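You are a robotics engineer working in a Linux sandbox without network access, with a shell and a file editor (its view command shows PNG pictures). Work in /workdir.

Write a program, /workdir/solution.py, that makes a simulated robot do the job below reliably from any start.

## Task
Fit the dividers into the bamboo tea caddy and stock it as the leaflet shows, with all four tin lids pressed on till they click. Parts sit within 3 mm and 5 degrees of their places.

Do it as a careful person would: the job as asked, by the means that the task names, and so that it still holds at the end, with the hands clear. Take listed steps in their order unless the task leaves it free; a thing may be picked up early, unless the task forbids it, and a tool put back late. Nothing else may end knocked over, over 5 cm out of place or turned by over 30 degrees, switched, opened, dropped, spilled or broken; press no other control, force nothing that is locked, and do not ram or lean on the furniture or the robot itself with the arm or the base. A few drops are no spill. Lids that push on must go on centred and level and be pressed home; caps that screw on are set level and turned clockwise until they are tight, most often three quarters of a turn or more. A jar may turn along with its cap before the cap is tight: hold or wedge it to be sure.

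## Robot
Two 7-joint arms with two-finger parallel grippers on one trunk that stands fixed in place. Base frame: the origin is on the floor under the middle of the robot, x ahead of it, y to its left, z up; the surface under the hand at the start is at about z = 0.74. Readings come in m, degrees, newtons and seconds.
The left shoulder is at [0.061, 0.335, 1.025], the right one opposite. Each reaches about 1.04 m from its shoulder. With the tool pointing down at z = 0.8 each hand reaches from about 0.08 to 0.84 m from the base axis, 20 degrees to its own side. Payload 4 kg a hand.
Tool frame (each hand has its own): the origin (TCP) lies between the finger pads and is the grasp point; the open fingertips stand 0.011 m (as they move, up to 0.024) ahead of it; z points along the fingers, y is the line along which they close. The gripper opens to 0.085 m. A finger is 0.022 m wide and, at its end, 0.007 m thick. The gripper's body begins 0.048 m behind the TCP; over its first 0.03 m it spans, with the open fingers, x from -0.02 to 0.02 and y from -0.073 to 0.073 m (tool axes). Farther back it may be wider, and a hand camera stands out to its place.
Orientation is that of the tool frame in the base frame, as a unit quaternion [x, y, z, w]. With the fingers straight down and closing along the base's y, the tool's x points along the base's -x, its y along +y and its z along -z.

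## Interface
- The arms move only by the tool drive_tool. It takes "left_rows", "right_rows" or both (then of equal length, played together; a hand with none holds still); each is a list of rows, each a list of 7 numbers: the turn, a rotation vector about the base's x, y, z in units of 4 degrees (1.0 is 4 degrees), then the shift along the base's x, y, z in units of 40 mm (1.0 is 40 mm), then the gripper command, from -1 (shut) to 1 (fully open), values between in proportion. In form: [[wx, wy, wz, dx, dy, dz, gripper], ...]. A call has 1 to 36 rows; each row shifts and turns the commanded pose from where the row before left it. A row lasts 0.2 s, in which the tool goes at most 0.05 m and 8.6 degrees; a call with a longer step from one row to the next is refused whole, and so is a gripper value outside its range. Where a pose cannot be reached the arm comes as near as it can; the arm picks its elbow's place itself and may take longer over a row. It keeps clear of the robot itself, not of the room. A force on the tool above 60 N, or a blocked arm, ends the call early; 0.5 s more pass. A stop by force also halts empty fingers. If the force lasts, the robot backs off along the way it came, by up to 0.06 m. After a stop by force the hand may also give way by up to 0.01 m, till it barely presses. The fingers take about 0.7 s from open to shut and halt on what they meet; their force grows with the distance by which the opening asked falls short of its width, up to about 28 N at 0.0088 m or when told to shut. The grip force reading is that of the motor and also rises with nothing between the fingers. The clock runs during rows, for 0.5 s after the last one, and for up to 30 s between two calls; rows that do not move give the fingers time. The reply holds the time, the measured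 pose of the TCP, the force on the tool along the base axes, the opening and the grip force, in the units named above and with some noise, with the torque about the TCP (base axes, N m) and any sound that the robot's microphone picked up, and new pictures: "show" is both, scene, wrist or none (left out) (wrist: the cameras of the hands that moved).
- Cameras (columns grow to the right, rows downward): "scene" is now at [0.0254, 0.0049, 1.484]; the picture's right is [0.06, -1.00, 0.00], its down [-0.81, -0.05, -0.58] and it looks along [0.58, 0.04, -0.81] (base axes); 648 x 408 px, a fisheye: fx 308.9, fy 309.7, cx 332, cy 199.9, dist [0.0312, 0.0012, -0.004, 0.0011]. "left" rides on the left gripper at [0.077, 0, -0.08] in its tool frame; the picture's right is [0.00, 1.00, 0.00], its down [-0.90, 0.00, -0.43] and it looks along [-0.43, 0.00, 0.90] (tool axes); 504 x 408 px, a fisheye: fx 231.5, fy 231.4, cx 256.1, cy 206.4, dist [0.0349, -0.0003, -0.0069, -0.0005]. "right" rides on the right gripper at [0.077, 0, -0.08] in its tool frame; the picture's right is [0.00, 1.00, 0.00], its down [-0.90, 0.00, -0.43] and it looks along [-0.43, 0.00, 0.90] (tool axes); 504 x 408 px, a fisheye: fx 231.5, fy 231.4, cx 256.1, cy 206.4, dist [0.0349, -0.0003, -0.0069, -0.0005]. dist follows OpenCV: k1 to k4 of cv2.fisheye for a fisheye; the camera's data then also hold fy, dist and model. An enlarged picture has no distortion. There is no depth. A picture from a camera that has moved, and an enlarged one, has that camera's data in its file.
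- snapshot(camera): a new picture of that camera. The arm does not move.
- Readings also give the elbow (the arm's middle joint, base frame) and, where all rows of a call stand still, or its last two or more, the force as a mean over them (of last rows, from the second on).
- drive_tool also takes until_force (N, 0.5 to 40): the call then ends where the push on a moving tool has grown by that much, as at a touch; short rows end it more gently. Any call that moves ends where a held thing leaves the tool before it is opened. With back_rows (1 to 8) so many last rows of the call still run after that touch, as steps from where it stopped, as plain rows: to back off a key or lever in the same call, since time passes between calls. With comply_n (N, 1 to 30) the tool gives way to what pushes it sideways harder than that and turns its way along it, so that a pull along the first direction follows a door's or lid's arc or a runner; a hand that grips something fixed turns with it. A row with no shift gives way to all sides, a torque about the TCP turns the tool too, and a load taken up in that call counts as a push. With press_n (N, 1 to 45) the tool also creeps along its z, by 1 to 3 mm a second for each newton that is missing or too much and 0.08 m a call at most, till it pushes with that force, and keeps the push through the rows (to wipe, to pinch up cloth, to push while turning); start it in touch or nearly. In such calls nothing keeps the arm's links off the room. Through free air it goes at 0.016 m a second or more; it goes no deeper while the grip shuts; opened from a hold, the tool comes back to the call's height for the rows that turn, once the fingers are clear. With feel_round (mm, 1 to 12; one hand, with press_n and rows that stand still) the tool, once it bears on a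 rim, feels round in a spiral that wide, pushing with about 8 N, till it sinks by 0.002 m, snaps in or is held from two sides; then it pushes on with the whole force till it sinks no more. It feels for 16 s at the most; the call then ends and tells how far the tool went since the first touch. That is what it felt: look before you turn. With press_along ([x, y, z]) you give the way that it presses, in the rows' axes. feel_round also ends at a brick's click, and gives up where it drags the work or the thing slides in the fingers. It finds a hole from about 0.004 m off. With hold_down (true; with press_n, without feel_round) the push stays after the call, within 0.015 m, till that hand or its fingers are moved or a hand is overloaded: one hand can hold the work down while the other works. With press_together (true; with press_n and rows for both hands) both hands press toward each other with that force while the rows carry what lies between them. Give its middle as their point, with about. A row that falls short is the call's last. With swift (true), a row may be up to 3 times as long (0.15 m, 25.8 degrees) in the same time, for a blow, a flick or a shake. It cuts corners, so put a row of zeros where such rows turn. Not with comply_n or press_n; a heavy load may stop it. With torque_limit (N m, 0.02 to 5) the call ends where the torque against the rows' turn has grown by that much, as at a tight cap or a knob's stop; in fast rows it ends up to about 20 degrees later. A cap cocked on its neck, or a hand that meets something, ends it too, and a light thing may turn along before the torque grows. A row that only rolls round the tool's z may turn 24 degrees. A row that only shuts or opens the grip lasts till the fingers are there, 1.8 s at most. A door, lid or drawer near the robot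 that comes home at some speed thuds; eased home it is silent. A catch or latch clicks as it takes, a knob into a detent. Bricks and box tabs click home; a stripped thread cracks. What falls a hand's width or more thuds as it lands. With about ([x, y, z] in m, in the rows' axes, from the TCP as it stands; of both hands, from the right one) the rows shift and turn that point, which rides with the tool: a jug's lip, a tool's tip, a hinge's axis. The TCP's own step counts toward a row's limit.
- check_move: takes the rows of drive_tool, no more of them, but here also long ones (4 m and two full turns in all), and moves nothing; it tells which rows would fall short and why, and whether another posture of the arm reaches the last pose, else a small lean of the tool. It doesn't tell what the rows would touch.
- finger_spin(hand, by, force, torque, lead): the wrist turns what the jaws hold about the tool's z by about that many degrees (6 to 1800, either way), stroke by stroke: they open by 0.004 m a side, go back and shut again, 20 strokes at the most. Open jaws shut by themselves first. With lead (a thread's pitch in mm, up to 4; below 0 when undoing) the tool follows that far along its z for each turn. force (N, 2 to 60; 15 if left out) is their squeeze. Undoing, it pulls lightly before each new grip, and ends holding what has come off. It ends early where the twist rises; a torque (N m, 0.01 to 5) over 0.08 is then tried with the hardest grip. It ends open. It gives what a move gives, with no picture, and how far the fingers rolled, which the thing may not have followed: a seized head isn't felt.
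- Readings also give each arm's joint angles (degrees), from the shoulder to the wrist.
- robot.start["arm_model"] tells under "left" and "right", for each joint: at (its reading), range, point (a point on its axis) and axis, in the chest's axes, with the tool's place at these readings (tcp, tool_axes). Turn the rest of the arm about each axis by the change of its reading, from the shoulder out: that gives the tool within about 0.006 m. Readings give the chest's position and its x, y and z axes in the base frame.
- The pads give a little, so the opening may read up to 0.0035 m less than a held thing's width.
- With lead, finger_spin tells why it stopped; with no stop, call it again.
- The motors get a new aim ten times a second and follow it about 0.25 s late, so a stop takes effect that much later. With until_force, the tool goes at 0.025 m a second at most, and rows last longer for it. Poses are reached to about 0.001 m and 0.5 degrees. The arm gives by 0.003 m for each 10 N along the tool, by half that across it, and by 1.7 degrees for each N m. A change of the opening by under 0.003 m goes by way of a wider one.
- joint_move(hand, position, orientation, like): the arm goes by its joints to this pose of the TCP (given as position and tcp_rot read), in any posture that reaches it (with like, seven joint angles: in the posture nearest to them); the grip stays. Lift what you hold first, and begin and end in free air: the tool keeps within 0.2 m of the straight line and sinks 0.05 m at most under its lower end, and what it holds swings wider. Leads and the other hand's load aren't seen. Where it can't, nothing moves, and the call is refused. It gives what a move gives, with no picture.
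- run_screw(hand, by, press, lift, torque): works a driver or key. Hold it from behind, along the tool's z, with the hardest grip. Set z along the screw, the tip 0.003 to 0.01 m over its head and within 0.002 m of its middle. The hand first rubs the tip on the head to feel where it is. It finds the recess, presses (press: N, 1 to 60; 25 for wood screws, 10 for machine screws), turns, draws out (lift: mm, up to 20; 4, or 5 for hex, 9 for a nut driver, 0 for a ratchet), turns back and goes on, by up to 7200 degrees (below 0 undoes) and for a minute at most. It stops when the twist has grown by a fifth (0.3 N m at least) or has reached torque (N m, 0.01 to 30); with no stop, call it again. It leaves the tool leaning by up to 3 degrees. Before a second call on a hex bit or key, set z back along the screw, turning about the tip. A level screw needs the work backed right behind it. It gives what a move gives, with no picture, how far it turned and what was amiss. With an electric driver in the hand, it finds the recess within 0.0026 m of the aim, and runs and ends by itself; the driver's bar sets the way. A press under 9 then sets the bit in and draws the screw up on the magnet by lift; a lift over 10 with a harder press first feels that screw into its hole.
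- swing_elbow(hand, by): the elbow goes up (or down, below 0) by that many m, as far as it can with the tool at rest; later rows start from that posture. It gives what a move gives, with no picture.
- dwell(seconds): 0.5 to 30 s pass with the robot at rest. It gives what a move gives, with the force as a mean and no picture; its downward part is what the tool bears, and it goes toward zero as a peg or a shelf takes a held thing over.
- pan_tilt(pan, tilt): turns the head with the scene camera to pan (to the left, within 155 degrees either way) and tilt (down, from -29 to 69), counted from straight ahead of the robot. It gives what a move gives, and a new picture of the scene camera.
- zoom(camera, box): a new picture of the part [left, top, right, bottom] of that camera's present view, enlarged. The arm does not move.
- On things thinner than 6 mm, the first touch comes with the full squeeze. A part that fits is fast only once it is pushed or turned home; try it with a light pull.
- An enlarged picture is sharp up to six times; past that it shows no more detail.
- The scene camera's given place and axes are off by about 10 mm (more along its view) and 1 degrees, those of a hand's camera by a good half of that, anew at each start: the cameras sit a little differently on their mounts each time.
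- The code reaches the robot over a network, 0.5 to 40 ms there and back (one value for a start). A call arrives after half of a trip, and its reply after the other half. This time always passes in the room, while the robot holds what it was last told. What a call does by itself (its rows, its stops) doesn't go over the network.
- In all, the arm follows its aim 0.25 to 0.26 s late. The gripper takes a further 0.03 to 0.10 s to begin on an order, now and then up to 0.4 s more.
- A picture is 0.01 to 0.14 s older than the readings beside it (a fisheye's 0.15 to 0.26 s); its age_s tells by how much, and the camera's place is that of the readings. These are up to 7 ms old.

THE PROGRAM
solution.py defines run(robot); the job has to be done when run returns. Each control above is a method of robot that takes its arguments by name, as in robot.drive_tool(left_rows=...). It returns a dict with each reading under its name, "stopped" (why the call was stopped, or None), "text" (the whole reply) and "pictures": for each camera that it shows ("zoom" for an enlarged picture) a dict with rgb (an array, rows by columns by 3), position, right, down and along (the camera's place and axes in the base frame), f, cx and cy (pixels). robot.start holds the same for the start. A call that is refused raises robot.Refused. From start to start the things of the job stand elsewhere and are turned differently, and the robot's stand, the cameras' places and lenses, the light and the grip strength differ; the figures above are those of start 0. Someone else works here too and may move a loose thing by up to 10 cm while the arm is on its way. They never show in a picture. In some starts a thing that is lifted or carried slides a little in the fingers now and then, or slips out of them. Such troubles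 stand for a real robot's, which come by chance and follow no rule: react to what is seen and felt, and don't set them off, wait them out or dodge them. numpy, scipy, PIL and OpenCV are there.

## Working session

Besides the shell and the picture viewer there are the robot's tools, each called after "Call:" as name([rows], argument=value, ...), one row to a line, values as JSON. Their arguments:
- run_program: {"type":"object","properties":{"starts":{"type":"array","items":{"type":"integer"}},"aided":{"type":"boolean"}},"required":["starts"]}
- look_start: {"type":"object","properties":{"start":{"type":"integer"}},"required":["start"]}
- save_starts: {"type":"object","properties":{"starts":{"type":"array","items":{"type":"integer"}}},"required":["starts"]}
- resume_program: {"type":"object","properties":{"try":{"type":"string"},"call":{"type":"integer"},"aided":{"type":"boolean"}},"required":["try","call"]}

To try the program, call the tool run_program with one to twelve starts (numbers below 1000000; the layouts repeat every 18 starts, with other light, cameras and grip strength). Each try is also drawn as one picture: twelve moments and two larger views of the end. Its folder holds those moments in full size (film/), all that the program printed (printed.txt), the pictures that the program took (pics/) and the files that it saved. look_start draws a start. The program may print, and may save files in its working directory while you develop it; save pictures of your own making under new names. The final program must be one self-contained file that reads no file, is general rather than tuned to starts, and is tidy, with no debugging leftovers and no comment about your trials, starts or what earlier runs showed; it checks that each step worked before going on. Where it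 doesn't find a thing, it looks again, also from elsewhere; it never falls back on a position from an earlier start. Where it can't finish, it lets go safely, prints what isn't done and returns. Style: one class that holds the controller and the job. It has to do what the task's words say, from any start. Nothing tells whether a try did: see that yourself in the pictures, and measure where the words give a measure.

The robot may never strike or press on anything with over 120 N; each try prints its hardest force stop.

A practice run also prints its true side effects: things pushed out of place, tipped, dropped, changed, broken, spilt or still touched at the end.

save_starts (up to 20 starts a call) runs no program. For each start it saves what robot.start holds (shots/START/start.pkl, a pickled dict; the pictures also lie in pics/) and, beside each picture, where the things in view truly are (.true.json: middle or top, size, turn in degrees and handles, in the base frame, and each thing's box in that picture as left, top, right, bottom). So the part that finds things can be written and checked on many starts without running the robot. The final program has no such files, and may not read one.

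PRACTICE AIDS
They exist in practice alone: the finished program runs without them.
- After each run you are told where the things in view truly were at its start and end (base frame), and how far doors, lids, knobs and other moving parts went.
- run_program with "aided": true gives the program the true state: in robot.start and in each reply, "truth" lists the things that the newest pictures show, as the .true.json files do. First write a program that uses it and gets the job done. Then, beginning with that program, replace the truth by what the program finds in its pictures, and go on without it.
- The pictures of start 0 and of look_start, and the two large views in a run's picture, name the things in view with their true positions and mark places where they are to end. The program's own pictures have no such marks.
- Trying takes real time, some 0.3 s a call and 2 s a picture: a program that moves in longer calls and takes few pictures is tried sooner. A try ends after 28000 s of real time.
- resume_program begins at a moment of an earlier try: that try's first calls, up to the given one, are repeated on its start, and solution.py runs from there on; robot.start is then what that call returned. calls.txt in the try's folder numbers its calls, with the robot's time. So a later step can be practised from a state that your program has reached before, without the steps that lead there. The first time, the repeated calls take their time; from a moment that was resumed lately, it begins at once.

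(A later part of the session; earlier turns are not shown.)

Call:
run_program(starts=[407,409,410,401], aided=true)

```text
start 407: the program ran to its end; ended at 1157 s after 438 calls; force stops 0; side effects: none; picture: runs/048_start407/film.png
truly, at the start (base frame, m): bamboo tea caddy middle [0.502, -0.001, 0.762], turned -91.0 degrees; long divider middle [0.446, 0.445, 0.766], turned 0.0 degrees; short divider middle [0.446, 0.407, 0.766], turned -90.0 degrees; short divider middle [0.446, 0.369, 0.766], turned -90.0 degrees; short divider middle [0.446, 0.331, 0.766], turned -90.0 degrees; black coffee tin middle [0.769, -0.361, 0.771], turned 77.0 degrees; blue sugar tin middle [0.343, -0.061, 0.771], turned -46.0 degrees; orange cocoa tin middle [0.437, -0.281, 0.775], turned -113.0 degrees; pink whitener tin middle [0.674, -0.527, 0.771], turned -47.0 degrees; red tea packet middle [0.43, -0.396, 0.801], turned -7.0 degrees; green tea packet middle [0.515, -0.387, 0.801], turned 160.0 degrees; yellow tea packet middle [0.327, 0.363, 0.801], turned -105.0 degrees; purple tea packet middle [0.557, -0.238, 0.801], turned 50.0 degrees; stirrer pot middle [0.625, 0.145, 0.789], turned 83.0 degrees; tin lid middle [0.347, -0.313, 0.755], turned 102.0 degrees; tin lid middle [0.358, -0.237, 0.755], turned -90.0 degrees
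truly, at the end (base frame, m): bamboo tea caddy middle [0.502, -0.001, 0.762], turned -91.0 degrees; long divider middle [0.446, 0.445, 0.766], turned 0.0 degrees; short divider middle [0.446, 0.407, 0.766], turned -90.0 degrees; short divider middle [0.446, 0.369, 0.766], turned -90.0 degrees; short divider middle [0.446, 0.331, 0.766], turned -90.0 degrees; black coffee tin middle [0.471, 0.133, 0.779], turned -173.0 degrees; blue sugar tin middle [0.468, 0.062, 0.779], turned -153.0 degrees; orange cocoa tin middle [0.468, -0.006, 0.779], turned -116.0 degrees; pink whitener tin middle [0.467, -0.074, 0.779], turned 103.0 degrees; red tea packet middle [0.43, -0.396, 0.801], turned -7.0 degrees; green tea packet middle [0.515, -0.387, 0.801], turned 161.0 degrees; yellow tea packet middle [0.327, 0.363, 0.801], turned -105.0 degrees; purple tea packet middle [0.556, -0.238, 0.801], turned 48.0 degrees; stirrer pot middle [0.625, 0.145, 0.789], turned 83.0 degrees; tin lid middle [0.347, -0.313, 0.755], turned 102.0 degrees; tin lid middle [0.358, -0.237, 0.755], turned -90.0 degrees
Trying again: the blue tin could not be handed over.
Trying again: the orange tin slipped out of the fingers.
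Trying again: the orange tin could not be handed over.

start 409: the program ran to its end; ended at 1526 s after 530 calls; force stops 0; side effects: none; picture: runs/048_start409/film.png
truly, at the start (base frame, m): bamboo tea caddy middle [0.568, 0.004, 0.762], turned -91.0 degrees; long divider middle [0.552, 0.463, 0.766], turned 0.0 degrees; short divider middle [0.552, 0.425, 0.766], turned -90.0 degrees; short divider middle [0.553, 0.387, 0.766], turned -90.0 degrees; short divider middle [0.553, 0.349, 0.766], turned -90.0 degrees; black coffee tin middle [0.523, -0.365, 0.775], turned -139.0 degrees; blue sugar tin middle [0.386, -0.031, 0.771], turned 70.0 degrees; orange cocoa tin middle [0.529, -0.27, 0.775], turned 21.0 degrees; pink whitener tin middle [0.721, -0.517, 0.771], turned 147.0 degrees; red tea packet middle [0.63, -0.32, 0.801], turned -90.0 degrees; green tea packet middle [0.863, -0.274, 0.797], turned 21.0 degrees; yellow tea packet middle [0.671, 0.283, 0.801], turned -90.0 degrees; purple tea packet middle [0.43, -0.315, 0.801], turned 91.0 degrees; stirrer pot middle [0.412, 0.186, 0.789], turned -93.0 degrees; tin lid middle [0.5, -0.531, 0.752], turned 31.0 degrees; tin lid middle [0.408, -0.237, 0.755], turned -90.0 degrees
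truly, at the end (base frame, m): bamboo tea caddy middle [0.568, 0.004, 0.762], turned -91.0 degrees; long divider middle [0.552, 0.463, 0.766], turned 0.0 degrees; short divider middle [0.552, 0.425, 0.766], turned -90.0 degrees; short divider middle [0.553, 0.387, 0.766], turned -90.0 degrees; short divider middle [0.553, 0.349, 0.766], turned -90.0 degrees; black coffee tin middle [0.538, 0.137, 0.779], turned -2.0 degrees; blue sugar tin middle [0.535, 0.068, 0.779], turned 74.0 degrees; orange cocoa tin middle [0.534, -0.002, 0.779], turned 86.0 degrees; pink whitener tin middle [0.532, -0.072, 0.779], turned 74.0 degrees; red tea packet middle [0.63, -0.32, 0.801], turned -90.0 degrees; green tea packet middle [0.863, -0.274, 0.797], turned 21.0 degrees; yellow tea packet middle [0.671, 0.283, 0.801], turned -90.0 degrees; purple tea packet middle [0.43, -0.315, 0.801], turned 91.0 degrees; stirrer pot middle [0.412, 0.186, 0.789], turned -93.0 degrees; tin lid middle [0.5, -0.531, 0.752], turned 31.0 degrees; tin lid middle [0.408, -0.237, 0.755], turned -90.0 degrees
Trying again: the black tin slipped out of the fingers.
Trying again: the orange tin is no longer under the hand.
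Trying again: something has been moved.

start 410: the program ran to its end; ended at 1360 s after 498 calls; force stops 0; side effects: none; picture: runs/048_start410/film.png
truly, at the start (base frame, m): bamboo tea caddy middle [0.525, 0.119, 0.762], turned -176.0 degrees; long divider middle [0.521, 0.557, 0.766], turned 5.0 degrees; short divider middle [0.524, 0.519, 0.766], turned -85.0 degrees; short divider middle [0.527, 0.481, 0.766], turned -85.0 degrees; short divider middle [0.531, 0.443, 0.766], turned -85.0 degrees; black coffee tin middle [0.72, -0.189, 0.771], turned -35.0 degrees; blue sugar tin middle [0.666, -0.422, 0.771], turned -3.0 degrees; orange cocoa tin middle [0.522, -0.04, 0.771], turned 56.0 degrees; pink whitener tin middle [0.456, -0.412, 0.771], turned -165.0 degrees; red tea packet middle [0.581, -0.177, 0.801], turned -176.0 degrees; green tea packet middle [0.498, -0.195, 0.801], turned -100.0 degrees; yellow tea packet middle [0.498, 0.259, 0.797], turned 1.0 degrees; purple tea packet middle [0.67, -0.057, 0.797], turned -84.0 degrees; stirrer pot middle [0.525, 0.397, 0.793], turned 120.0 degrees; tin lid middle [0.436, -0.304, 0.755], turned 179.0 degrees; tin lid middle [0.403, -0.022, 0.752], turned 73.0 degrees
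truly, at the end (base frame, m): bamboo tea caddy middle [0.526, 0.118, 0.762], turned -176.0 degrees; long divider middle [0.521, 0.557, 0.766], turned 5.0 degrees; short divider middle [0.524, 0.519, 0.766], turned -85.0 degrees; short divider middle [0.527, 0.481, 0.766], turned -85.0 degrees; short divider middle [0.531, 0.443, 0.766], turned -85.0 degrees; black coffee tin middle [0.656, 0.161, 0.779], turned -89.0 degrees; blue sugar tin middle [0.587, 0.158, 0.779], turned 110.0 degrees; orange cocoa tin middle [0.517, 0.152, 0.779], turned 41.0 degrees; pink whitener tin middle [0.448, 0.148, 0.779], turned -104.0 degrees; red tea packet middle [0.581, -0.177, 0.801], turned -176.0 degrees; green tea packet middle [0.498, -0.195, 0.801], turned -99.0 degrees; yellow tea packet middle [0.484, 0.246, 0.79], turned 4.0 degrees; purple tea packet middle [0.67, -0.057, 0.797], turned -84.0 degrees; stirrer pot middle [0.525, 0.397, 0.793], turned 120.0 degrees; tin lid middle [0.436, -0.304, 0.755], turned 179.0 degrees; tin lid middle [0.403, -0.022, 0.752], turned 73.0 degrees
Trying again: something has been moved.

start 401: the program ran to its end; ended at 1050 s after 406 calls; force stops 0; side effects: none; picture: runs/048_start401/film.png
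truly, at the start (base frame, m): bamboo tea caddy middle [0.531, -0.005, 0.762], turned -2.0 degrees; long divider middle [0.518, 0.451, 0.766], turned 1.0 degrees; short divider middle [0.519, 0.413, 0.766], turned -89.0 degrees; short divider middle [0.52, 0.375, 0.766], turned -89.0 degrees; short divider middle [0.521, 0.337, 0.766], turned -89.0 degrees; black coffee tin middle [0.385, -0.137, 0.771], turned -16.0 degrees; blue sugar tin middle [0.676, -0.148, 0.771], turned -6.0 degrees; orange cocoa tin middle [0.573, -0.139, 0.771], turned 76.0 degrees; pink whitener tin middle [0.409, -0.388, 0.775], turned 40.0 degrees; red tea packet middle [0.509, -0.354, 0.801], turned -9.0 degrees; green tea packet middle [0.749, -0.306, 0.797], turned -139.0 degrees; yellow tea packet middle [0.599, 0.269, 0.801], turned -160.0 degrees; purple tea packet middle [0.621, -0.266, 0.801], turned 85.0 degrees; stirrer pot middle [0.797, 0.312, 0.789], turned -165.0 degrees; tin lid middle [0.604, -0.489, 0.752], turned 72.0 degrees; tin lid middle [0.408, -0.237, 0.755], turned -90.0 degrees
truly, at the end (base frame, m): bamboo tea caddy middle [0.531, -0.005, 0.762], turned -2.0 degrees; long divider middle [0.518, 0.451, 0.766], turned 1.0 degrees; short divider middle [0.519, 0.413, 0.766], turned -89.0 degrees; short divider middle [0.52, 0.375, 0.766], turned -89.0 degrees; short divider middle [0.521, 0.337, 0.766], turned -89.0 degrees; black coffee tin middle [0.399, -0.035, 0.779], turned -44.0 degrees; blue sugar tin middle [0.466, -0.038, 0.779], turned 89.0 degrees; orange cocoa tin middle [0.535, -0.039, 0.779], turned 11.0 degrees; pink whitener tin middle [0.605, -0.04, 0.779], turned 84.0 degrees; red tea packet middle [0.509, -0.354, 0.801], turned -9.0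 degrees; green tea packet middle [0.749, -0.306, 0.797], turned -139.0 degrees; yellow tea packet middle [0.599, 0.269, 0.801], turned -160.0 degrees; purple tea packet middle [0.621, -0.266, 0.801], turned 85.0 degrees; stirrer pot middle [0.797, 0.312, 0.789], turned -165.0 degrees; tin lid middle [0.604, -0.489, 0.752], turned 72.0 degrees; tin lid middle [0.408, -0.237, 0.755], turned -90.0 degrees
```

```bash
cd /workdir; for s in 407 409 410 401; do echo "#### $s"; grep -E '^==|!!|LOST truth|FOUND|Error|via|ASIDE|SLIDE|misfit|meeting' runs/048_start$s/dev.txt | cut -c1-165; done
```

```text
#### 407
== flip black tin #54 t=110.2 real 277 cpu 88
  via right cost 8.0 lean 30 to [  0.708   0.324   0.81  -46.221  30.      0.   ]
    meeting 2.8416259109312794 180 [  0.5    0.     0.96 -68.88 -41.63  21.7 ]
  LOST truth [('black coffee tin', [0.713, 0.32, 0.771], -124.0, 180)]
  FOUND True black tin/0 [712.3 320.6 740.6 | 0.0 0.4 0.6] TRUE-err [-0.4  0.3  0.6] yaw 0.0 tilt 180 [87, 89, 91, 93, 95] cpu 21
== black tin #96 t=250.4 real 424 cpu 111
  via left cost 7.4 lean 30 to [ 0.471  0.126  0.818 88.779 30.     0.   ]
    meeting 2.8393202767928125 210 [  0.5    0.     0.96  68.88 -41.63 -21.7 ]
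  misfit black tin 2.5 [-2.5 0.3 0.0 | -180.0 0.0 0.0] TRUE-err [0.2 0.8 0.4] yaw 0.0 tilt 0
== flip blue tin #130 t=326.0 real 502 cpu 113
  via right cost 7.7 lean 30 to [  0.708   0.324   0.81  -46.213  30.      0.   ]
    meeting 2.811840494036061 60 [  0.5    0.     0.96 -80.16 -44.1   13.99]
  !! flip failed the blue tin slipped out of the fingers
  LOST truth [('blue sugar tin', [0.45, 0.285, 0.773], 97.0, 90)]
  FOUND True blue tin/1 [449.6 285.1 741.8 | 7.2 0.7 -0.2] TRUE-err [-0.   0.2 -2.7] yaw 0.2 tilt 90 [159, 161, 163, 165, 167] cpu 19
== blue tin #170 t=441.8 real 618 cpu 135
  via left cost 9.9 lean 10 to [ 0.468  0.061  0.817 58.787 10.     0.   ]
    meeting 0.5663316943165688 0 [  0.5    0.     0.96 -70.54  28.7   11.42]
    meeting inf 0 0
  !! Trying again: the blue tin could not be handed over.
  via right cost 0.6 lean 10 to [  0.468   0.064   0.817 -61.213  10.      0.   ]
    meeting 0.17542473177247397 330 [ 0.5   0.    0.96 64.22 25.93 -8.68]
  misfit blue tin 0.6 [0.4 -0.5 0.0 | 30.1 0.0 0.0] TRUE-err [-0.3  0.8 -0.8] yaw 0.0 tilt 0
== flip orange tin #231 t=589.5 real 753 cpu 143
  via left cost 7.9 lean 30 to [ 0.751 -0.247  0.81  28.763 30.     0.   ]
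    meeting 2.8413819947716856 210 [  0.5    0.     0.96  68.71 -41.83 -21.85]
  LOST truth [('orange cocoa tin', [0.755, -0.243, 0.772], 112.0, 178)]
  FOUND True orange tin/0 [755.3 -243.4 738.8 | 0.0 -0.7 -0.3] TRUE-err [-0.1 -0.2 -2.2] yaw 0.0 tilt 178 [268, 270, 272, 274, 276] cpu 20
== orange tin #277 t=721.0 real 867 cpu 166
  via right cost 7.4 lean 30 to [  0.467   0.      0.817 -91.237  30.      0.   ]
    meeting 2.856009428863848 150 [  0.5    0.     0.96 -68.75 -41.79  21.81]
  !! Trying again: the orange tin slipped out of the fingers.
  LOST truth [('orange cocoa tin', [0.734, -0.216, 0.771], 111.0, 180)]
  FOUND True orange tin/0 [733.9 -214.1 738.2 | 0.0 0.2 1.8] TRUE-err [-0.   1.  -1.8] yaw 0.0 tilt 180 [288, 290, 292, 294, 296] cpu 21
  via right cost 7.5 lean 10 to [  0.466  -0.004   0.816 -61.237  10.      0.   ]
    meeting inf 0 0
  !! Trying again: the orange tin could not be handed over.
  via right cost 7.7 lean 10 to [  0.466  -0.004   0.816 -61.237  10.      0.   ]
    meeting 3.1737137852343578 120 [  0.5    0.     0.96 -78.3  -49.    15.35]
  misfit orange tin 0.9 [-0.3 0.9 0.0 | 30.2 0.0 0.0] TRUE-err [-0.1  0.6 -0.9] yaw 0.0 tilt 0
== flip pink tin #351 t=905.4 real 1010 cpu 193
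  via right cost 8.6 lean 30 to [   0.343   -0.083    0.81  -121.259   30.       0.   ]
    meeting 2.8038570709279034 240 [  0.5    0.     0.96 -80.17 -44.07  13.99]
  LOST truth [('pink whitener tin', [0.34, -0.088, 0.772], -135.0, 177)]
  FOUND True pink tin/0 [340.2 -88.4 740.1 | -0.0 -0.1 -0.2] TRUE-err [ 0.2 -0.3 -0.9] yaw 0.0 tilt 177 [388, 390, 392, 395, 398] cpu 21
== pink tin #399 t=1057.6 real 1117 cpu 217
  via left cost 7.5 lean 30 to [ 0.465 -0.081  0.817 88.741 30.     0.   ]
    meeting 2.813640409440182 300 [  0.5    0.     0.96  80.12 -44.22 -14.02]
  misfit pink tin 1.6 [-1.3 1.0 0.0 | 179.7 0.0 0.0] TRUE-err [ 0.4 -0.5 -0.1] yaw 0.0 tilt 0
#### 409
== flip black tin #54 t=108.7 real 274 cpu 89
  via right cost 8.3 lean 30 to [ 0.77   0.432  0.809 -1.551 30.     0.   ]
    meeting 2.8116304597961825 90 [  0.5    0.     0.95 -80.16 -44.1   13.99]
  LOST truth [('black coffee tin', [0.776, 0.433, 0.771], -136.0, 180)]
  FOUND True black tin/0 [776.1 432.6 738.6 | -0.0 0.2 -0.2] TRUE-err [ 0.3 -0.3 -1.4] yaw 0.0 tilt 180 [88, 90, 92, 94, 96] cpu 21
== black tin #97 t=252.5 real 425 cpu 112
  via left cost 7.4 lean 30 to [ 0.534  0.131  0.817 73.449 30.     0.   ]
    meeting 2.876213648882806 150 [  0.5    0.     0.95  68.76 -41.77 -21.8 ]
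  !! Trying again: the black tin slipped out of the fingers.
  LOST truth [('black coffee tin', [0.593, 0.01, 0.779], -45.0, 180)]
  FOUND True black tin/0 [592.4 9.4 746.2 | -0.0 -0.0 -1.0] TRUE-err [-0.6 -0.1 -1.8] yaw 0.0 tilt 180 [121, 123, 125, 127, 129] cpu 20
  FOUND False black tin/0 [592.4 9.4 746.2 | -0.0 -0.0 -1.0] TRUE-err [-0.6 -0.1 -1.8] yaw 0.0 tilt 180 [132, 134, 136, 138, 140] cpu 21
  FOUND True black tin/0 [592.0 10.9 746.5 | 0.0 0.2 0.1] TRUE-err [-0.9  0.9 -1.5] yaw 0.0 tilt 180 [146, 149, 151, 153, 158, 161, 163, 165] cpu 35
  FOUND False black tin/0 [592.0 10.9 746.5 | 0.0 0.2 0.1] TRUE-err [-0.9  0.9 -1.5] yaw 0.0 tilt 180 [170, 172, 174, 176, 178] cpu 22
  FOUND True black tin/0 [592.5 10.7 745.8 | -0.0 -0.3 0.4] TRUE-err [-0.7  0.5 -2.2] yaw 0.0 tilt 180 [180, 182, 184, 190, 193, 195, 197, 201] cpu 38
  FOUND True black tin/0 [591.6 10.3 747.7 | 0.0 0.9 0.4] TRUE-err [-0.9  0.1 -0.3] yaw 0.0 tilt 180 [206, 208, 210, 212, 214] cpu 21
  via left cost 7.4 lean 30 to [ 0.53   0.135  0.817 13.449 30.     0.   ]
    meeting 2.8643120135275875 240 [  0.5    0.     0.95  68.8  -41.72 -21.77]
  misfit black tin 2.0 [-1.5 1.3 0.0 | 105.1 0.0 0.0] TRUE-err [-0.7  0.7 -0.6] yaw 0.0 tilt 0
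== flip blue tin #252 t=761.0 real 925 cpu 277
  via left cost 7.8 lean 30 to [ 0.4   -0.512  0.809 43.54  30.     0.   ]
    meeting 2.8631990073473217 270 [  0.5    0.     0.95  68.81 -41.71 -21.76]
  !! flip failed the blue tin slipped out of the fingers
  LOST truth [('blue sugar tin', [0.413, 0.016, 0.771], 61.0, 0)]
  FOUND True blue tin [412.6 16.6 739.3 | 0.0 0.3 0.4] TRUE-err [-0.2  0.4 -0.7] yaw 0.0 tilt 0 [269, 271, 273, 278, 280] cpu 23
== blue tin #284 t=869.6 real 1004 cpu 302
  misfit blue tin 0.6 [-0.6 -0.3 0.0 | 149.8 0.0 0.0] TRUE-err [-0.8 -0.  -0.9] yaw 0.0 tilt 0
== flip orange tin #310 t=915.4 real 1036 cpu 304
  via left cost 7.9 lean 30 to [  0.762  -0.274   0.809 -16.381  30.      0.   ]
    meeting 2.831174405019879 270 [  0.5    0.     0.95  80.11 -44.26 -14.03]
  LOST truth [('orange cocoa tin', [0.761, -0.275, 0.771], -118.0, 180)]
  FOUND True orange tin/0 [760.6 -275.6 739.0 | 0.0 -0.6 -0.8] TRUE-err [-0.7 -0.2 -1. ] yaw 0.0 tilt 180 [352, 354, 356, 358, 360] cpu 20
== orange tin #361 t=1049.6 real 1141 cpu 327
  via right cost 7.4 lean 30 to [  0.533   0.004   0.817 -91.381  30.      0.   ]
  !! Trying again: the orange tin is no longer under the hand.
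  via right cost 7.5 lean 30 to [  0.533   0.004   0.817 -91.381  30.      0.   ]
  !! Trying again: something has been moved.
  via right cost 7.7 lean 30 to [  0.533   0.004   0.817 -91.381  30.      0.   ]
    meeting 2.872477149801714 120 [  0.5    0.     0.95 -68.75 -41.79  21.81]
  misfit orange tin 0.6 [0.5 0.3 0.0 | -0.1 0.0 0.0] TRUE-err [-0.2 -0.5 -2.1] yaw 0.0 tilt 0
== flip pink tin #407 t=1162.0 real 1218 cpu 333
  via right cost 8.5 lean 30 to [ 0.394 -0.009  0.809 13.583 30.     0.   ]
    meeting 2.8758913966610065 240 [  0.5    0.     0.95 -68.68 -41.86  21.87]
  LOST truth [('pink whitener tin', [0.4, -0.008, 0.771], 165.0, 180)]
  FOUND False pink tin [465.2 23.6 844.2 | 13.6 0.0 0.0] TRUE-err [ 65.2  31.6 104.2] yaw 0.0 tilt 180 [442, 447, 449, 451, 453] cpu 21
  FOUND True pink tin/0 [399.3 -7.4 738.0 | 0.0 -1.4 -1.8] TRUE-err [-1.5  1.6 -2.1] yaw 0.0 tilt 180 [459, 462, 464, 466, 471, 474, 476, 478] cpu 37
  FOUND True pink tin/0 [395.0 -6.3 739.1 | 0.0 3.1 1.0] TRUE-err [-3.3  1.2 -1. ] yaw 0.0 tilt 180 [480, 482, 484, 486, 488] cpu 23
== pink tin #490 t=1427.3 real 1427 cpu 416
  via right cost 7.5 lean 30 to [  0.532  -0.065   0.816 -91.417  30.      0.   ]
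    meeting 2.8643962643028544 210 [  0.5    0.     0.95 -68.72 -41.82  21.84]
  misfit pink tin 1.6 [1.4 0.7 0.0 | -0.1 0.0 0.0] TRUE-err [ 0.2 -0.1 -1.9] yaw 0.0 tilt 0
#### 410
== flip black tin #55 t=111.0 real 267 cpu 88
  via left cost 8.1 lean 30 to [  0.751  -0.337   0.809 -26.201  30.      0.   ]
    meeting 2.852503326132509 210 [  0.5    0.     0.95  68.88 -41.63 -21.7 ]
  LOST truth [('black coffee tin', [0.757, -0.341, 0.772], -21.0, 178)]
  FOUND True black tin/0 [755.5 -338.6 739.6 | -0.0 0.9 2.1] TRUE-err [-1.   1.3 -1.4] yaw 0.0 tilt 178 [90, 92, 94, 96, 98] cpu 21
== black tin #99 t=257.6 real 422 cpu 111
  via right cost 7.4 lean 30 to [  0.652   0.167   0.817 -56.201  30.      0.   ]
    meeting 2.8270238763307654 210 [  0.5    0.     0.95 -80.17 -44.08  13.99]
  misfit black tin inf [-2.9 -0.4 2.4 | 120.1 0.1 -0.2] TRUE-err [-0.3 18.9  2.1] yaw 0.0 tilt 0
  !! Trying again: something has been moved.
  misfit black tin 1.6 [-1.6 0.4 0.0 | 165.0 0.0 0.0] TRUE-err [ 0.8  0.5 -0.1] yaw 0.0 tilt 0
== flip blue tin #161 t=395.2 real 561 cpu 115
  via right cost 11.4 lean 40 to [  0.781  -0.197   0.809 -26.25   40.      0.   ]
    meeting 2.390776793643381 240 [  0.5    0.     0.95 -81.75 -39.15  12.94]
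  LOST truth [('blue sugar tin', [0.798, -0.204, 0.771], -77.0, 180)]
  FOUND True blue tin/0 [798.0 -203.7 738.9 | -0.0 1.0 0.5] TRUE-err [ 0.6  0.1 -1.1] yaw 0.0 tilt 180 [202, 204, 206, 208, 210] cpu 20
  FOUND True blue tin/0 [798.0 -204.4 739.8 | -0.0 0.3 -0.5] TRUE-err [ 0.2 -0.2 -0.2] yaw 0.0 tilt 180 [213, 215, 217, 219, 221] cpu 22
== blue tin #224 t=578.5 real 741 cpu 159
  via right cost 7.4 lean 30 to [ 0.581  0.154  0.817 33.75  30.     0.   ]
    meeting 2.8600390969694773 180 [  0.5    0.     0.95 -68.83 -41.68  21.74]
  misfit blue tin 1.4 [-0.9 -1.1 0.0 | -149.9 0.0 0.0] TRUE-err [-0.8  0.5 -0. ] yaw 0.0 tilt 0
== flip orange tin #257 t=652.1 real 801 cpu 162
  via left cost 8.0 lean 30 to [ 0.584 -0.408  0.809 48.819 30.     0.   ]
    meeting 2.8259897469488475 270 [  0.5    0.     0.95  80.15 -44.14 -14.  ]
  LOST truth [('orange cocoa tin', [0.59, -0.402, 0.771], -98.0, 180)]
  FOUND True orange tin/0 [590.4 -403.1 737.4 | 0.0 -0.8 -1.5] TRUE-err [-0.  -0.3 -2.6] yaw 0.0 tilt 180 [295, 297, 299, 301, 303] cpu 22
== orange tin #304 t=787.2 real 926 cpu 187
  via right cost 7.6 lean 30 to [ 0.512  0.15   0.818 33.819 30.     0.   ]
    meeting 2.873387242796084 270 [  0.5    0.     0.95 -68.71 -41.83  21.84]
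  misfit orange tin 0.2 [-0.2 0.1 0.0 | -150.0 0.0 0.0] TRUE-err [ 0.5  0.9 -0.3] yaw 0.0 tilt 0
== flip pink tin #339 t=860.4 real 985 cpu 190
  via left cost 8.5 lean 10 to [ 0.534 -0.037  0.808 33.723 10.     0.   ]
    meeting 3.228388837080458 240 [  0.5    0.     0.95  83.31 -49.91 -11.54]
  LOST truth [('pink whitener tin', [0.535, -0.036, 0.771], 139.0, 180)]
  FOUND False pink tin [567.2 -29.6 841.6 | 33.7 0.0 0.0] TRUE-err [ 32.2   6.4 101.6] yaw 0.0 tilt 180 [379, 381, 383, 385, 387] cpu 20
  FOUND True pink tin/0 [535.0 -35.6 738.6 | 0.0 -0.7 -0.1] TRUE-err [-0.4  0.4 -1.4] yaw 0.0 tilt 180 [390, 393, 395, 397, 402, 405, 407, 409] cpu 32
  FOUND False pink tin/0 [535.0 -35.6 738.6 | 0.0 -0.7 -0.1] TRUE-err [-0.4  0.4 -1.4] yaw 0.0 tilt 180 [411, 413, 415, 417, 419] cpu 20
  FOUND True pink tin/0 [534.7 -35.4 738.2 | 0.0 -0.5 -0.4] TRUE-err [-0.6  0.9 -1.8] yaw 0.0 tilt 180 [422, 424, 426, 430, 435, 437, 439, 443] cpu 33
  FOUND True pink tin/0 [536.0 -33.9 739.3 | -0.0 -1.2 1.0] TRUE-err [ 0.4  1.6 -0.7] yaw 0.0 tilt 180 [446, 448, 450, 452, 454] cpu 20
== pink tin #457 t=1260.6 real 1306 cpu 320
  via left cost 7.5 lean 30 to [ 0.443  0.148  0.817  3.723 30.     0.   ]
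    meeting 2.852654509939476 150 [  0.5    0.     0.95  68.8  -41.73 -21.77]
  misfit pink tin 0.7 [-0.2 -0.7 0.0 | -179.7 0.0 0.0] TRUE-err [ 1.2  0.5 -0.6] yaw 0.0 tilt 0
#### 401
== flip black tin #54 t=109.8 real 254 cpu 87
  via left cost 8.0 lean 30 to [ 0.624  0.136  0.809 43.21  30.     0.   ]
    meeting 2.8481150431948032 270 [  0.5    0.     0.95  68.76 -41.77 -21.8 ]
  LOST truth [('black coffee tin', [0.628, 0.141, 0.771], -31.0, 180)]
  FOUND True black tin/0 [628.4 140.8 740.5 | 0.0 -0.1 -0.1] TRUE-err [ 0.3 -0.1  0.5] yaw 0.0 tilt 180 [89, 91, 93, 95, 97] cpu 20
== black tin #100 t=267.2 real 406 cpu 109
  via right cost 7.5 lean 30 to [   0.4     -0.03     0.817 -106.79    30.       0.   ]
    meeting 2.850350584648793 150 [  0.5    0.     0.95 -68.86 -41.65  21.72]
  misfit black tin 0.4 [0.2 0.3 0.0 | -104.8 0.0 0.0] TRUE-err [-0.4  0.1 -1.3] yaw 0.0 tilt 0
== flip blue tin #140 t=355.1 real 498 cpu 113
  via left cost 7.5 lean 30 to [ 0.574  0.143  0.809 13.162 30.     0.   ]
    meeting 2.847005080588159 210 [  0.5    0.     0.95  68.83 -41.69 -21.74]
  LOST truth [('blue sugar tin', [0.58, 0.145, 0.771], -16.0, 180)]
  FOUND True blue tin/0 [579.4 144.4 741.9 | -0.0 0.1 -0.4] TRUE-err [-0.5 -0.4  1.9] yaw 0.0 tilt 180 [178, 180, 182, 184, 186] cpu 17
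== blue tin #189 t=495.1 real 632 cpu 133
  via right cost 7.4 lean 30 to [ 0.462 -0.039  0.816 13.162 30.     0.   ]
    meeting 2.836530270679968 120 [  0.5    0.     0.95 -80.14 -44.17  14.01]
  misfit blue tin 1.6 [-1.4 -0.7 0.0 | 15.0 0.0 0.0] TRUE-err [-0.1  0.2 -1.2] yaw 0.0 tilt 0
== flip orange tin #224 t=573.9 real 714 cpu 136
  via left cost 7.9 lean 30 to [ 0.546  0.13   0.809 73.226 30.     0.   ]
    meeting 2.8587419749355396 180 [  0.5    0.     0.95  68.73 -41.81 -21.83]
  LOST truth [('orange cocoa tin', [0.549, 0.139, 0.773], -2.0, 176)]
  FOUND True orange tin/0 [548.7 141.1 741.7 | -0.0 -0.1 0.5] TRUE-err [-0.4  1.9 -0.3] yaw 0.0 tilt 176 [265, 267, 269, 271, 273] cpu 20
== orange tin #276 t=720.7 real 841 cpu 159
  via right cost 7.4 lean 30 to [ 0.531 -0.041  0.816 13.226 30.     0.   ]
    meeting 2.8468336761432544 180 [  0.5    0.     0.95 -68.76 -41.77  21.8 ]
  misfit orange tin 1.1 [-1.0 0.4 0.0 | 15.3 0.0 0.0] TRUE-err [ 0.   0.1 -1.1] yaw 0.0 tilt 0
== flip pink tin #315 t=804.1 real 913 cpu 163
  via left cost 8.0 lean 30 to [ 0.652  0.168  0.809 43.153 30.     0.   ]
    meeting 2.7928583728763208 240 [  0.5    0.     0.95  80.18 -44.06 -13.98]
  LOST truth [('pink whitener tin', [0.656, 0.174, 0.771], -57.0, 180)]
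  FOUND True pink tin/0 [656.0 172.9 736.9 | 0.0 -0.9 -1.0] TRUE-err [-0.5 -0.5 -3.1] yaw 0.0 tilt 180 [356, 358, 360, 362, 364] cpu 22
== pink tin #367 t=955.2 real 1030 cpu 188
  via right cost 7.4 lean 30 to [ 0.599 -0.041  0.817 -1.847 30.     0.   ]
    meeting 2.8475168600273073 150 [  0.5    0.     0.95 -68.75 -41.78  21.81]
  misfit pink tin 1.0 [-0.5 0.9 0.0 | -0.1 0.0 0.0] TRUE-err [-0.6 -0.2 -0.7] yaw 0.0 tilt 0
```

```bash
cd /workdir; sed -n '/^== black tin/,/^== flip blue/p' runs/048_start410/dev.txt | cut -c1-210 | head -90
```

```text
== black tin #99 t=257.6 real 422 cpu 111
  via right cost 7.4 lean 30 to [  0.652   0.167   0.817 -56.201  30.      0.   ]
  pick black tin right cost 2.3 room 0.02 from [  0.751  -0.338   0.809 -30.78   28.155   1.56 ] (0.0) to [  0.652   0.167   0.817 -56.201  30.      0.   ] (0.0) 
    look #101 right land [0.5 -0.5 0.2 | -0.2 -0.1 -0.1] j [  3  43  -5  75  29  41 -56]
      fit black tin/0 q=0.94 n=60 d=[-0.2 -0.5 1.1 | -0.0 0.0 -0.0]
      fit black tin/0 q=0.94 n=60 d=[-0.2 -0.5 1.1 | -0.0 0.0 -0.0]
      fit black tin/0 q=0.94 n=60 d=[-0.2 -0.5 1.1 | -0.0 0.0 -0.0]
    look #103 right land [-0.4 0.9 -0.5 | -0.3 -0.1 -0.1] j [  6  49  -1  79  31  31 -61]
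      fit black tin/0 q=0.93 n=60 d=[0.4 0.2 -0.6 | -0.0 0.0 -0.0]
    closed {'right': ([-1.5, 0.1, 1.1], 0.0559, [6, 51, 1, 80, 32, 28, -62])}
  picked 0.0559 25.8 [-1.5, 0.1, 1.1]
    lifted {'right_force': [-0.1, -0.2, -0.9], 'right_mean force': [0.12, 0.32, -1.04], 'right_gripper_force': 25.8}
    meeting 2.8270238763307654 210 [  0.5    0.     0.95 -80.17 -44.08  13.99]
    look #110 left land [-1.0 -1.0 -1.0 | 0.4 -0.5 0.3] j [-32  54 -25 105 -59  64 -22]
      fit black tin q=0.46 n=120 d=[-0.0 1.0 4.0 | -0.0 0.1 -0.1]
    look #112 left land [1.0 1.0 -0.6 | 0.1 0.4 0.1] j [-29  56 -29 108 -66  59 -18]
      fit black tin q=0.48 n=120 d=[0.4 0.4 1.1 | 0.0 0.1 0.0]
    closed {'left': ([-1.0, 0.4, -0.5], 0.0558, [-27, 55, -30, 108, -68, 57, -18]), 'right': ([1.0, -0.2, -1.2], 0.0559, [-10, 34, -38, 107, -44, 28, -68])}
    lifted {'left_force': [0.8, 0.6, 0.0], 'left_mean force': [0.05, 0.11, -0.91], 'left_gripper_force': 28.4}
    look #121 left land [-0.0 0.3 -0.9 | 0.4 0.3 -0.1] j [-19  42 -42  84   9  42  40]
    look #122 right land [0.1 -0.4 0.7 | -0.4 -0.1 -0.2] j [ -77  -28 -116  104  -17   31  -18]
      fit caddy+ q=0.84 n=215 d=[0.7 -0.0 0.4 | -0.1 -0.0 0.0]
      fit caddy+ q=0.87 n=424 d=[-0.8 0.3 -0.2 | 0.1 0.0 0.0]
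      fit black tin q=0.32 n=192 d=[1.3 0.1 -3.9 | -0.0 1.0 -0.1]
      fit black tin q=0.40 n=230 d=[7.8 -0.0 -7.3 | -0.0 -4.7 -0.1]
      fit black tin q=0.32 n=192 d=[1.3 0.1 -3.9 | -0.0 1.0 -0.1]
      fit black tin q=0.40 n=230 d=[7.8 -0.0 -7.3 | -0.0 -4.7 -0.1]
    held [7.8 -0.0 -7.3 | -0.0 -4.7 -0.1] TRUE-err [-1.2  5.7 -4.1] yaw 0.0 tilt 23 caddy TRUE-err [-0.5  1.1 -0.3] yaw -0.3 tilt 0 SLID
    look #124 left land [0.3 0.6 0.2 | 0.1 0.4 0.0] j [-15  46 -38  85  15  39  36]
    look #125 right land [0.1 -0.4 0.8 | -0.5 -0.1 -0.2] j [ -77  -28 -116  104  -17   31  -18]
      fit caddy+ q=0.85 n=249 d=[0.2 0.0 0.6 | 0.0 -0.0 -0.0]
      fit caddy+ q=0.85 n=376 d=[-0.9 0.3 -0.8 | 0.1 0.0 0.0]
      fit black tin q=0.33 n=195 d=[1.9 -0.2 -2.1 | 0.0 0.2 0.1]
      fit black tin q=0.37 n=235 d=[12.3 0.1 -4.8 | -0.0 -9.2 0.0]
      fit black tin q=0.41 n=224 d=[-1.4 -0.1 -0.8 | -0.0 1.0 -0.1]
      fit black tin q=0.43 n=223 d=[-2.2 -0.0 -1.0 | 0.0 1.8 0.0]
    held [5.7 -0.0 -8.4 | -0.0 -2.9 -0.1] TRUE-err [-1.4  6.6 -5. ] yaw 0.0 tilt 18 caddy TRUE-err [-0.7  1.   0.3] yaw -0.3 tilt 0 SLID
     #128 t=324.6 drive_tool {'until_force': 4} ([0.6521, 0.1664, 0.829], [0.7, -0.6, -0.1], 0.0556) stopped in row 9 (left hand): touch 
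    settle 0 [0.2 0.3 1.8]
    look #132 left land [0.3 0.9 1.0 | 0.0 0.3 0.0] j [-17  44 -41  85  13  40  38]
      fit caddy+ q=0.85 n=307 d=[-0.0 -0.2 -0.5 | -0.0 -0.0 0.0]
      fit black tin q=0.20 n=120 d=[1.1 2.4 0.0 | -0.0 0.1 -0.2]
  misfit black tin inf [-2.9 -0.4 2.4 | 120.1 0.1 -0.2] TRUE-err [-0.3 18.9  2.1] yaw 0.0 tilt 0
  pick black tin left cost 0.0 room 0.02 from [  0.658   0.163   0.817 -11.163  -0.159  -0.063] (0.0) to [  0.655   0.162   0.815 -11.284   0.      0.   ] (0.0) 
    look #136 left land [0.1 0.8 0.2 | -0.0 0.4 -0.1] j [  5  52 -25  54  20  78 -15]
      fit black tin q=0.16 n=149 d=[0.3 0.3 0.1 | -0.0 0.0 -0.0]
      fit black tin q=0.40 n=142 d=[3.5 0.0 4.9 | 0.0 0.0 0.0]
      fit lid q=0.79 n=72 d=[-0.7 0.3 -0.4 | 0.0 0.0 0.0]
  !! Trying again: something has been moved.
  pick black tin left cost 0.0 room 0.02 from [0.659 0.144 0.813 0.    0.    0.   ] (0.0) to [  0.655   0.162   0.815 -11.284   0.      0.   ] (0.0) 
    look #139 left land [1.0 -0.6 0.7 | 0.0 0.3 0.2] j [  8  53 -25  52  20  79 -28]
      fit black tin q=0.45 n=142 d=[0.2 -0.0 0.4 | -0.0 0.0 0.0]
      fit lid q=0.74 n=72 d=[-0.6 0.1 -1.0 | -0.0 0.0 0.0]
      fit black tin q=0.45 n=142 d=[0.2 -0.0 0.4 | -0.0 0.0 0.0]
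      fit black tin q=0.45 n=142 d=[0.2 -0.0 0.4 | 0.0 0.0 0.0]
    look #141 left land [0.2 -0.9 0.1 | 0.0 0.3 0.2] j [  8  56 -23  59  21  69 -29]
      fit black tin q=0.42 n=144 d=[-0.8 -0.3 0.8 | 0.0 0.0 0.0]
    closed {'left': ([-1.1, 0.6, 0.1], 0.0561, [7, 58, -24, 60, 22, 67, -30])}
  picked 0.0561 26.1 [-1.1, 0.6, 0.1]
    lifted {'left_force': [0.5, -0.5, -0.4], 'left_mean force': [0.02, 0.1, -0.89], 'left_gripper_force': 26.2}
    look #148 left land [0.8 -0.1 0.5 | -0.0 0.2 0.2] j [  6  50 -27  50  20  84 -15]
    look #149 right land [0.4 -0.1 1.0 | -0.4 -0.1 -0.2] j [-28  70 -65  70   4  54  83]
      fit caddy+ q=0.85 n=244 d=[-0.4 0.4 0.1 | 0.0 -0.0 -0.0]
      fit caddy+ q=0.78 n=424 d=[-0.2 0.6 -0.3 | 0.1 0.0 -0.0]
      fit black tin q=0.46 n=285 d=[-0.6 0.1 1.6 | -0.0 1.1 -0.2]
      fit black tin q=0.47 n=285 d=[-0.6 0.1 1.6 | -0.0 1.2 -0.2]
      fit black tin q=0.46 n=285 d=[-0.6 0.1 1.6 | -0.0 1.1 -0.2]
      fit black tin q=0.47 n=285 d=[-0.6 0.1 1.6 | -0.0 1.2 -0.2]
    held [-0.6 0.1 1.6 | -0.0 1.2 -0.2] TRUE-err [-0.4  0.3  1.4] yaw 0.0 tilt 0 caddy TRUE-err [-0.3  0.9 -0.2] yaw -0.3 tilt 0 
    look #151 left land [0.4 0.4 1.0 | -0.0 0.3 0.1] j [  4  53 -27  61  23  70 -18]
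    look #152 right land [0.3 -0.1 0.9 | -0.4 -0.1 -0.2] j [-28  70 -65  70   4  54  83]
      fit caddy+ q=0.81 n=197 d=[-0.3 0.2 0.2 | 0.1 -0.0 0.0]
      fit caddy+ q=0.77 n=386 d=[0.1 0.4 -0.6 | 0.0 0.0 -0.0]
      fit black tin q=0.46 n=261 d=[-0.5 0.1 -0.1 | -0.0 0.5 -0.0]
      fit black tin q=0.47 n=261 d=[-0.6 0.1 -0.1 | -0.0 0.6 -0.0]
      fit black tin q=0.47 n=259 d=[0.0 -0.0 -1.7 | -0.0 -0.6 0.1]
      fit black tin q=0.46 n=259 d=[0.0 -0.0 -1.7 | -0.0 -0.6 0.1]
    held [-0.6 0.1 -0.1 | -0.0 0.6 -0.0] TRUE-err [ 0.1  0.4 -0.6] yaw 0.0 tilt 1 caddy TRUE-err [-0.   0.7  0. ] yaw -0.2 tilt 0 
     #155 t=387.1 drive_tool {'until_force': 4} ([0.6565, 0.1608, 0.8153], [0.0, 0.2, 0.1], 0.0561) stopped in row 8 (left hand): touch 
     #157 t=390.0 drive_tool {'until_force': 3} ([0.6561, 0.1611, 0.8151], [1.5, -0.6, -0.5], 0.0561) stopped in row 6 (left hand): touch 
    settle 1 [ 0.2 -0.1 -0.5]
    look #161 left land [-0.4 -0.7 -0.4 | -0.0 0.2 0.3] j [  5  51 -26  56  21  76 -16]
      fit caddy+ q=0.83 n=337 d=[0.3 -0.1 -0.2 | -0.0 -0.1 -0.0]
      fit black tin q=0.48 n=144 d=[1.0 0.2 1.3 | 0.0 0.3 0.3]
  misfit black tin 1.6 [-1.6 0.4 0.0 | 165.0 0.0 0.0] TRUE-err [ 0.8  0.5 -0.1] yaw 0.0 tilt 0
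== flip blue tin #161 t=395.2 real 561 cpu 115
```

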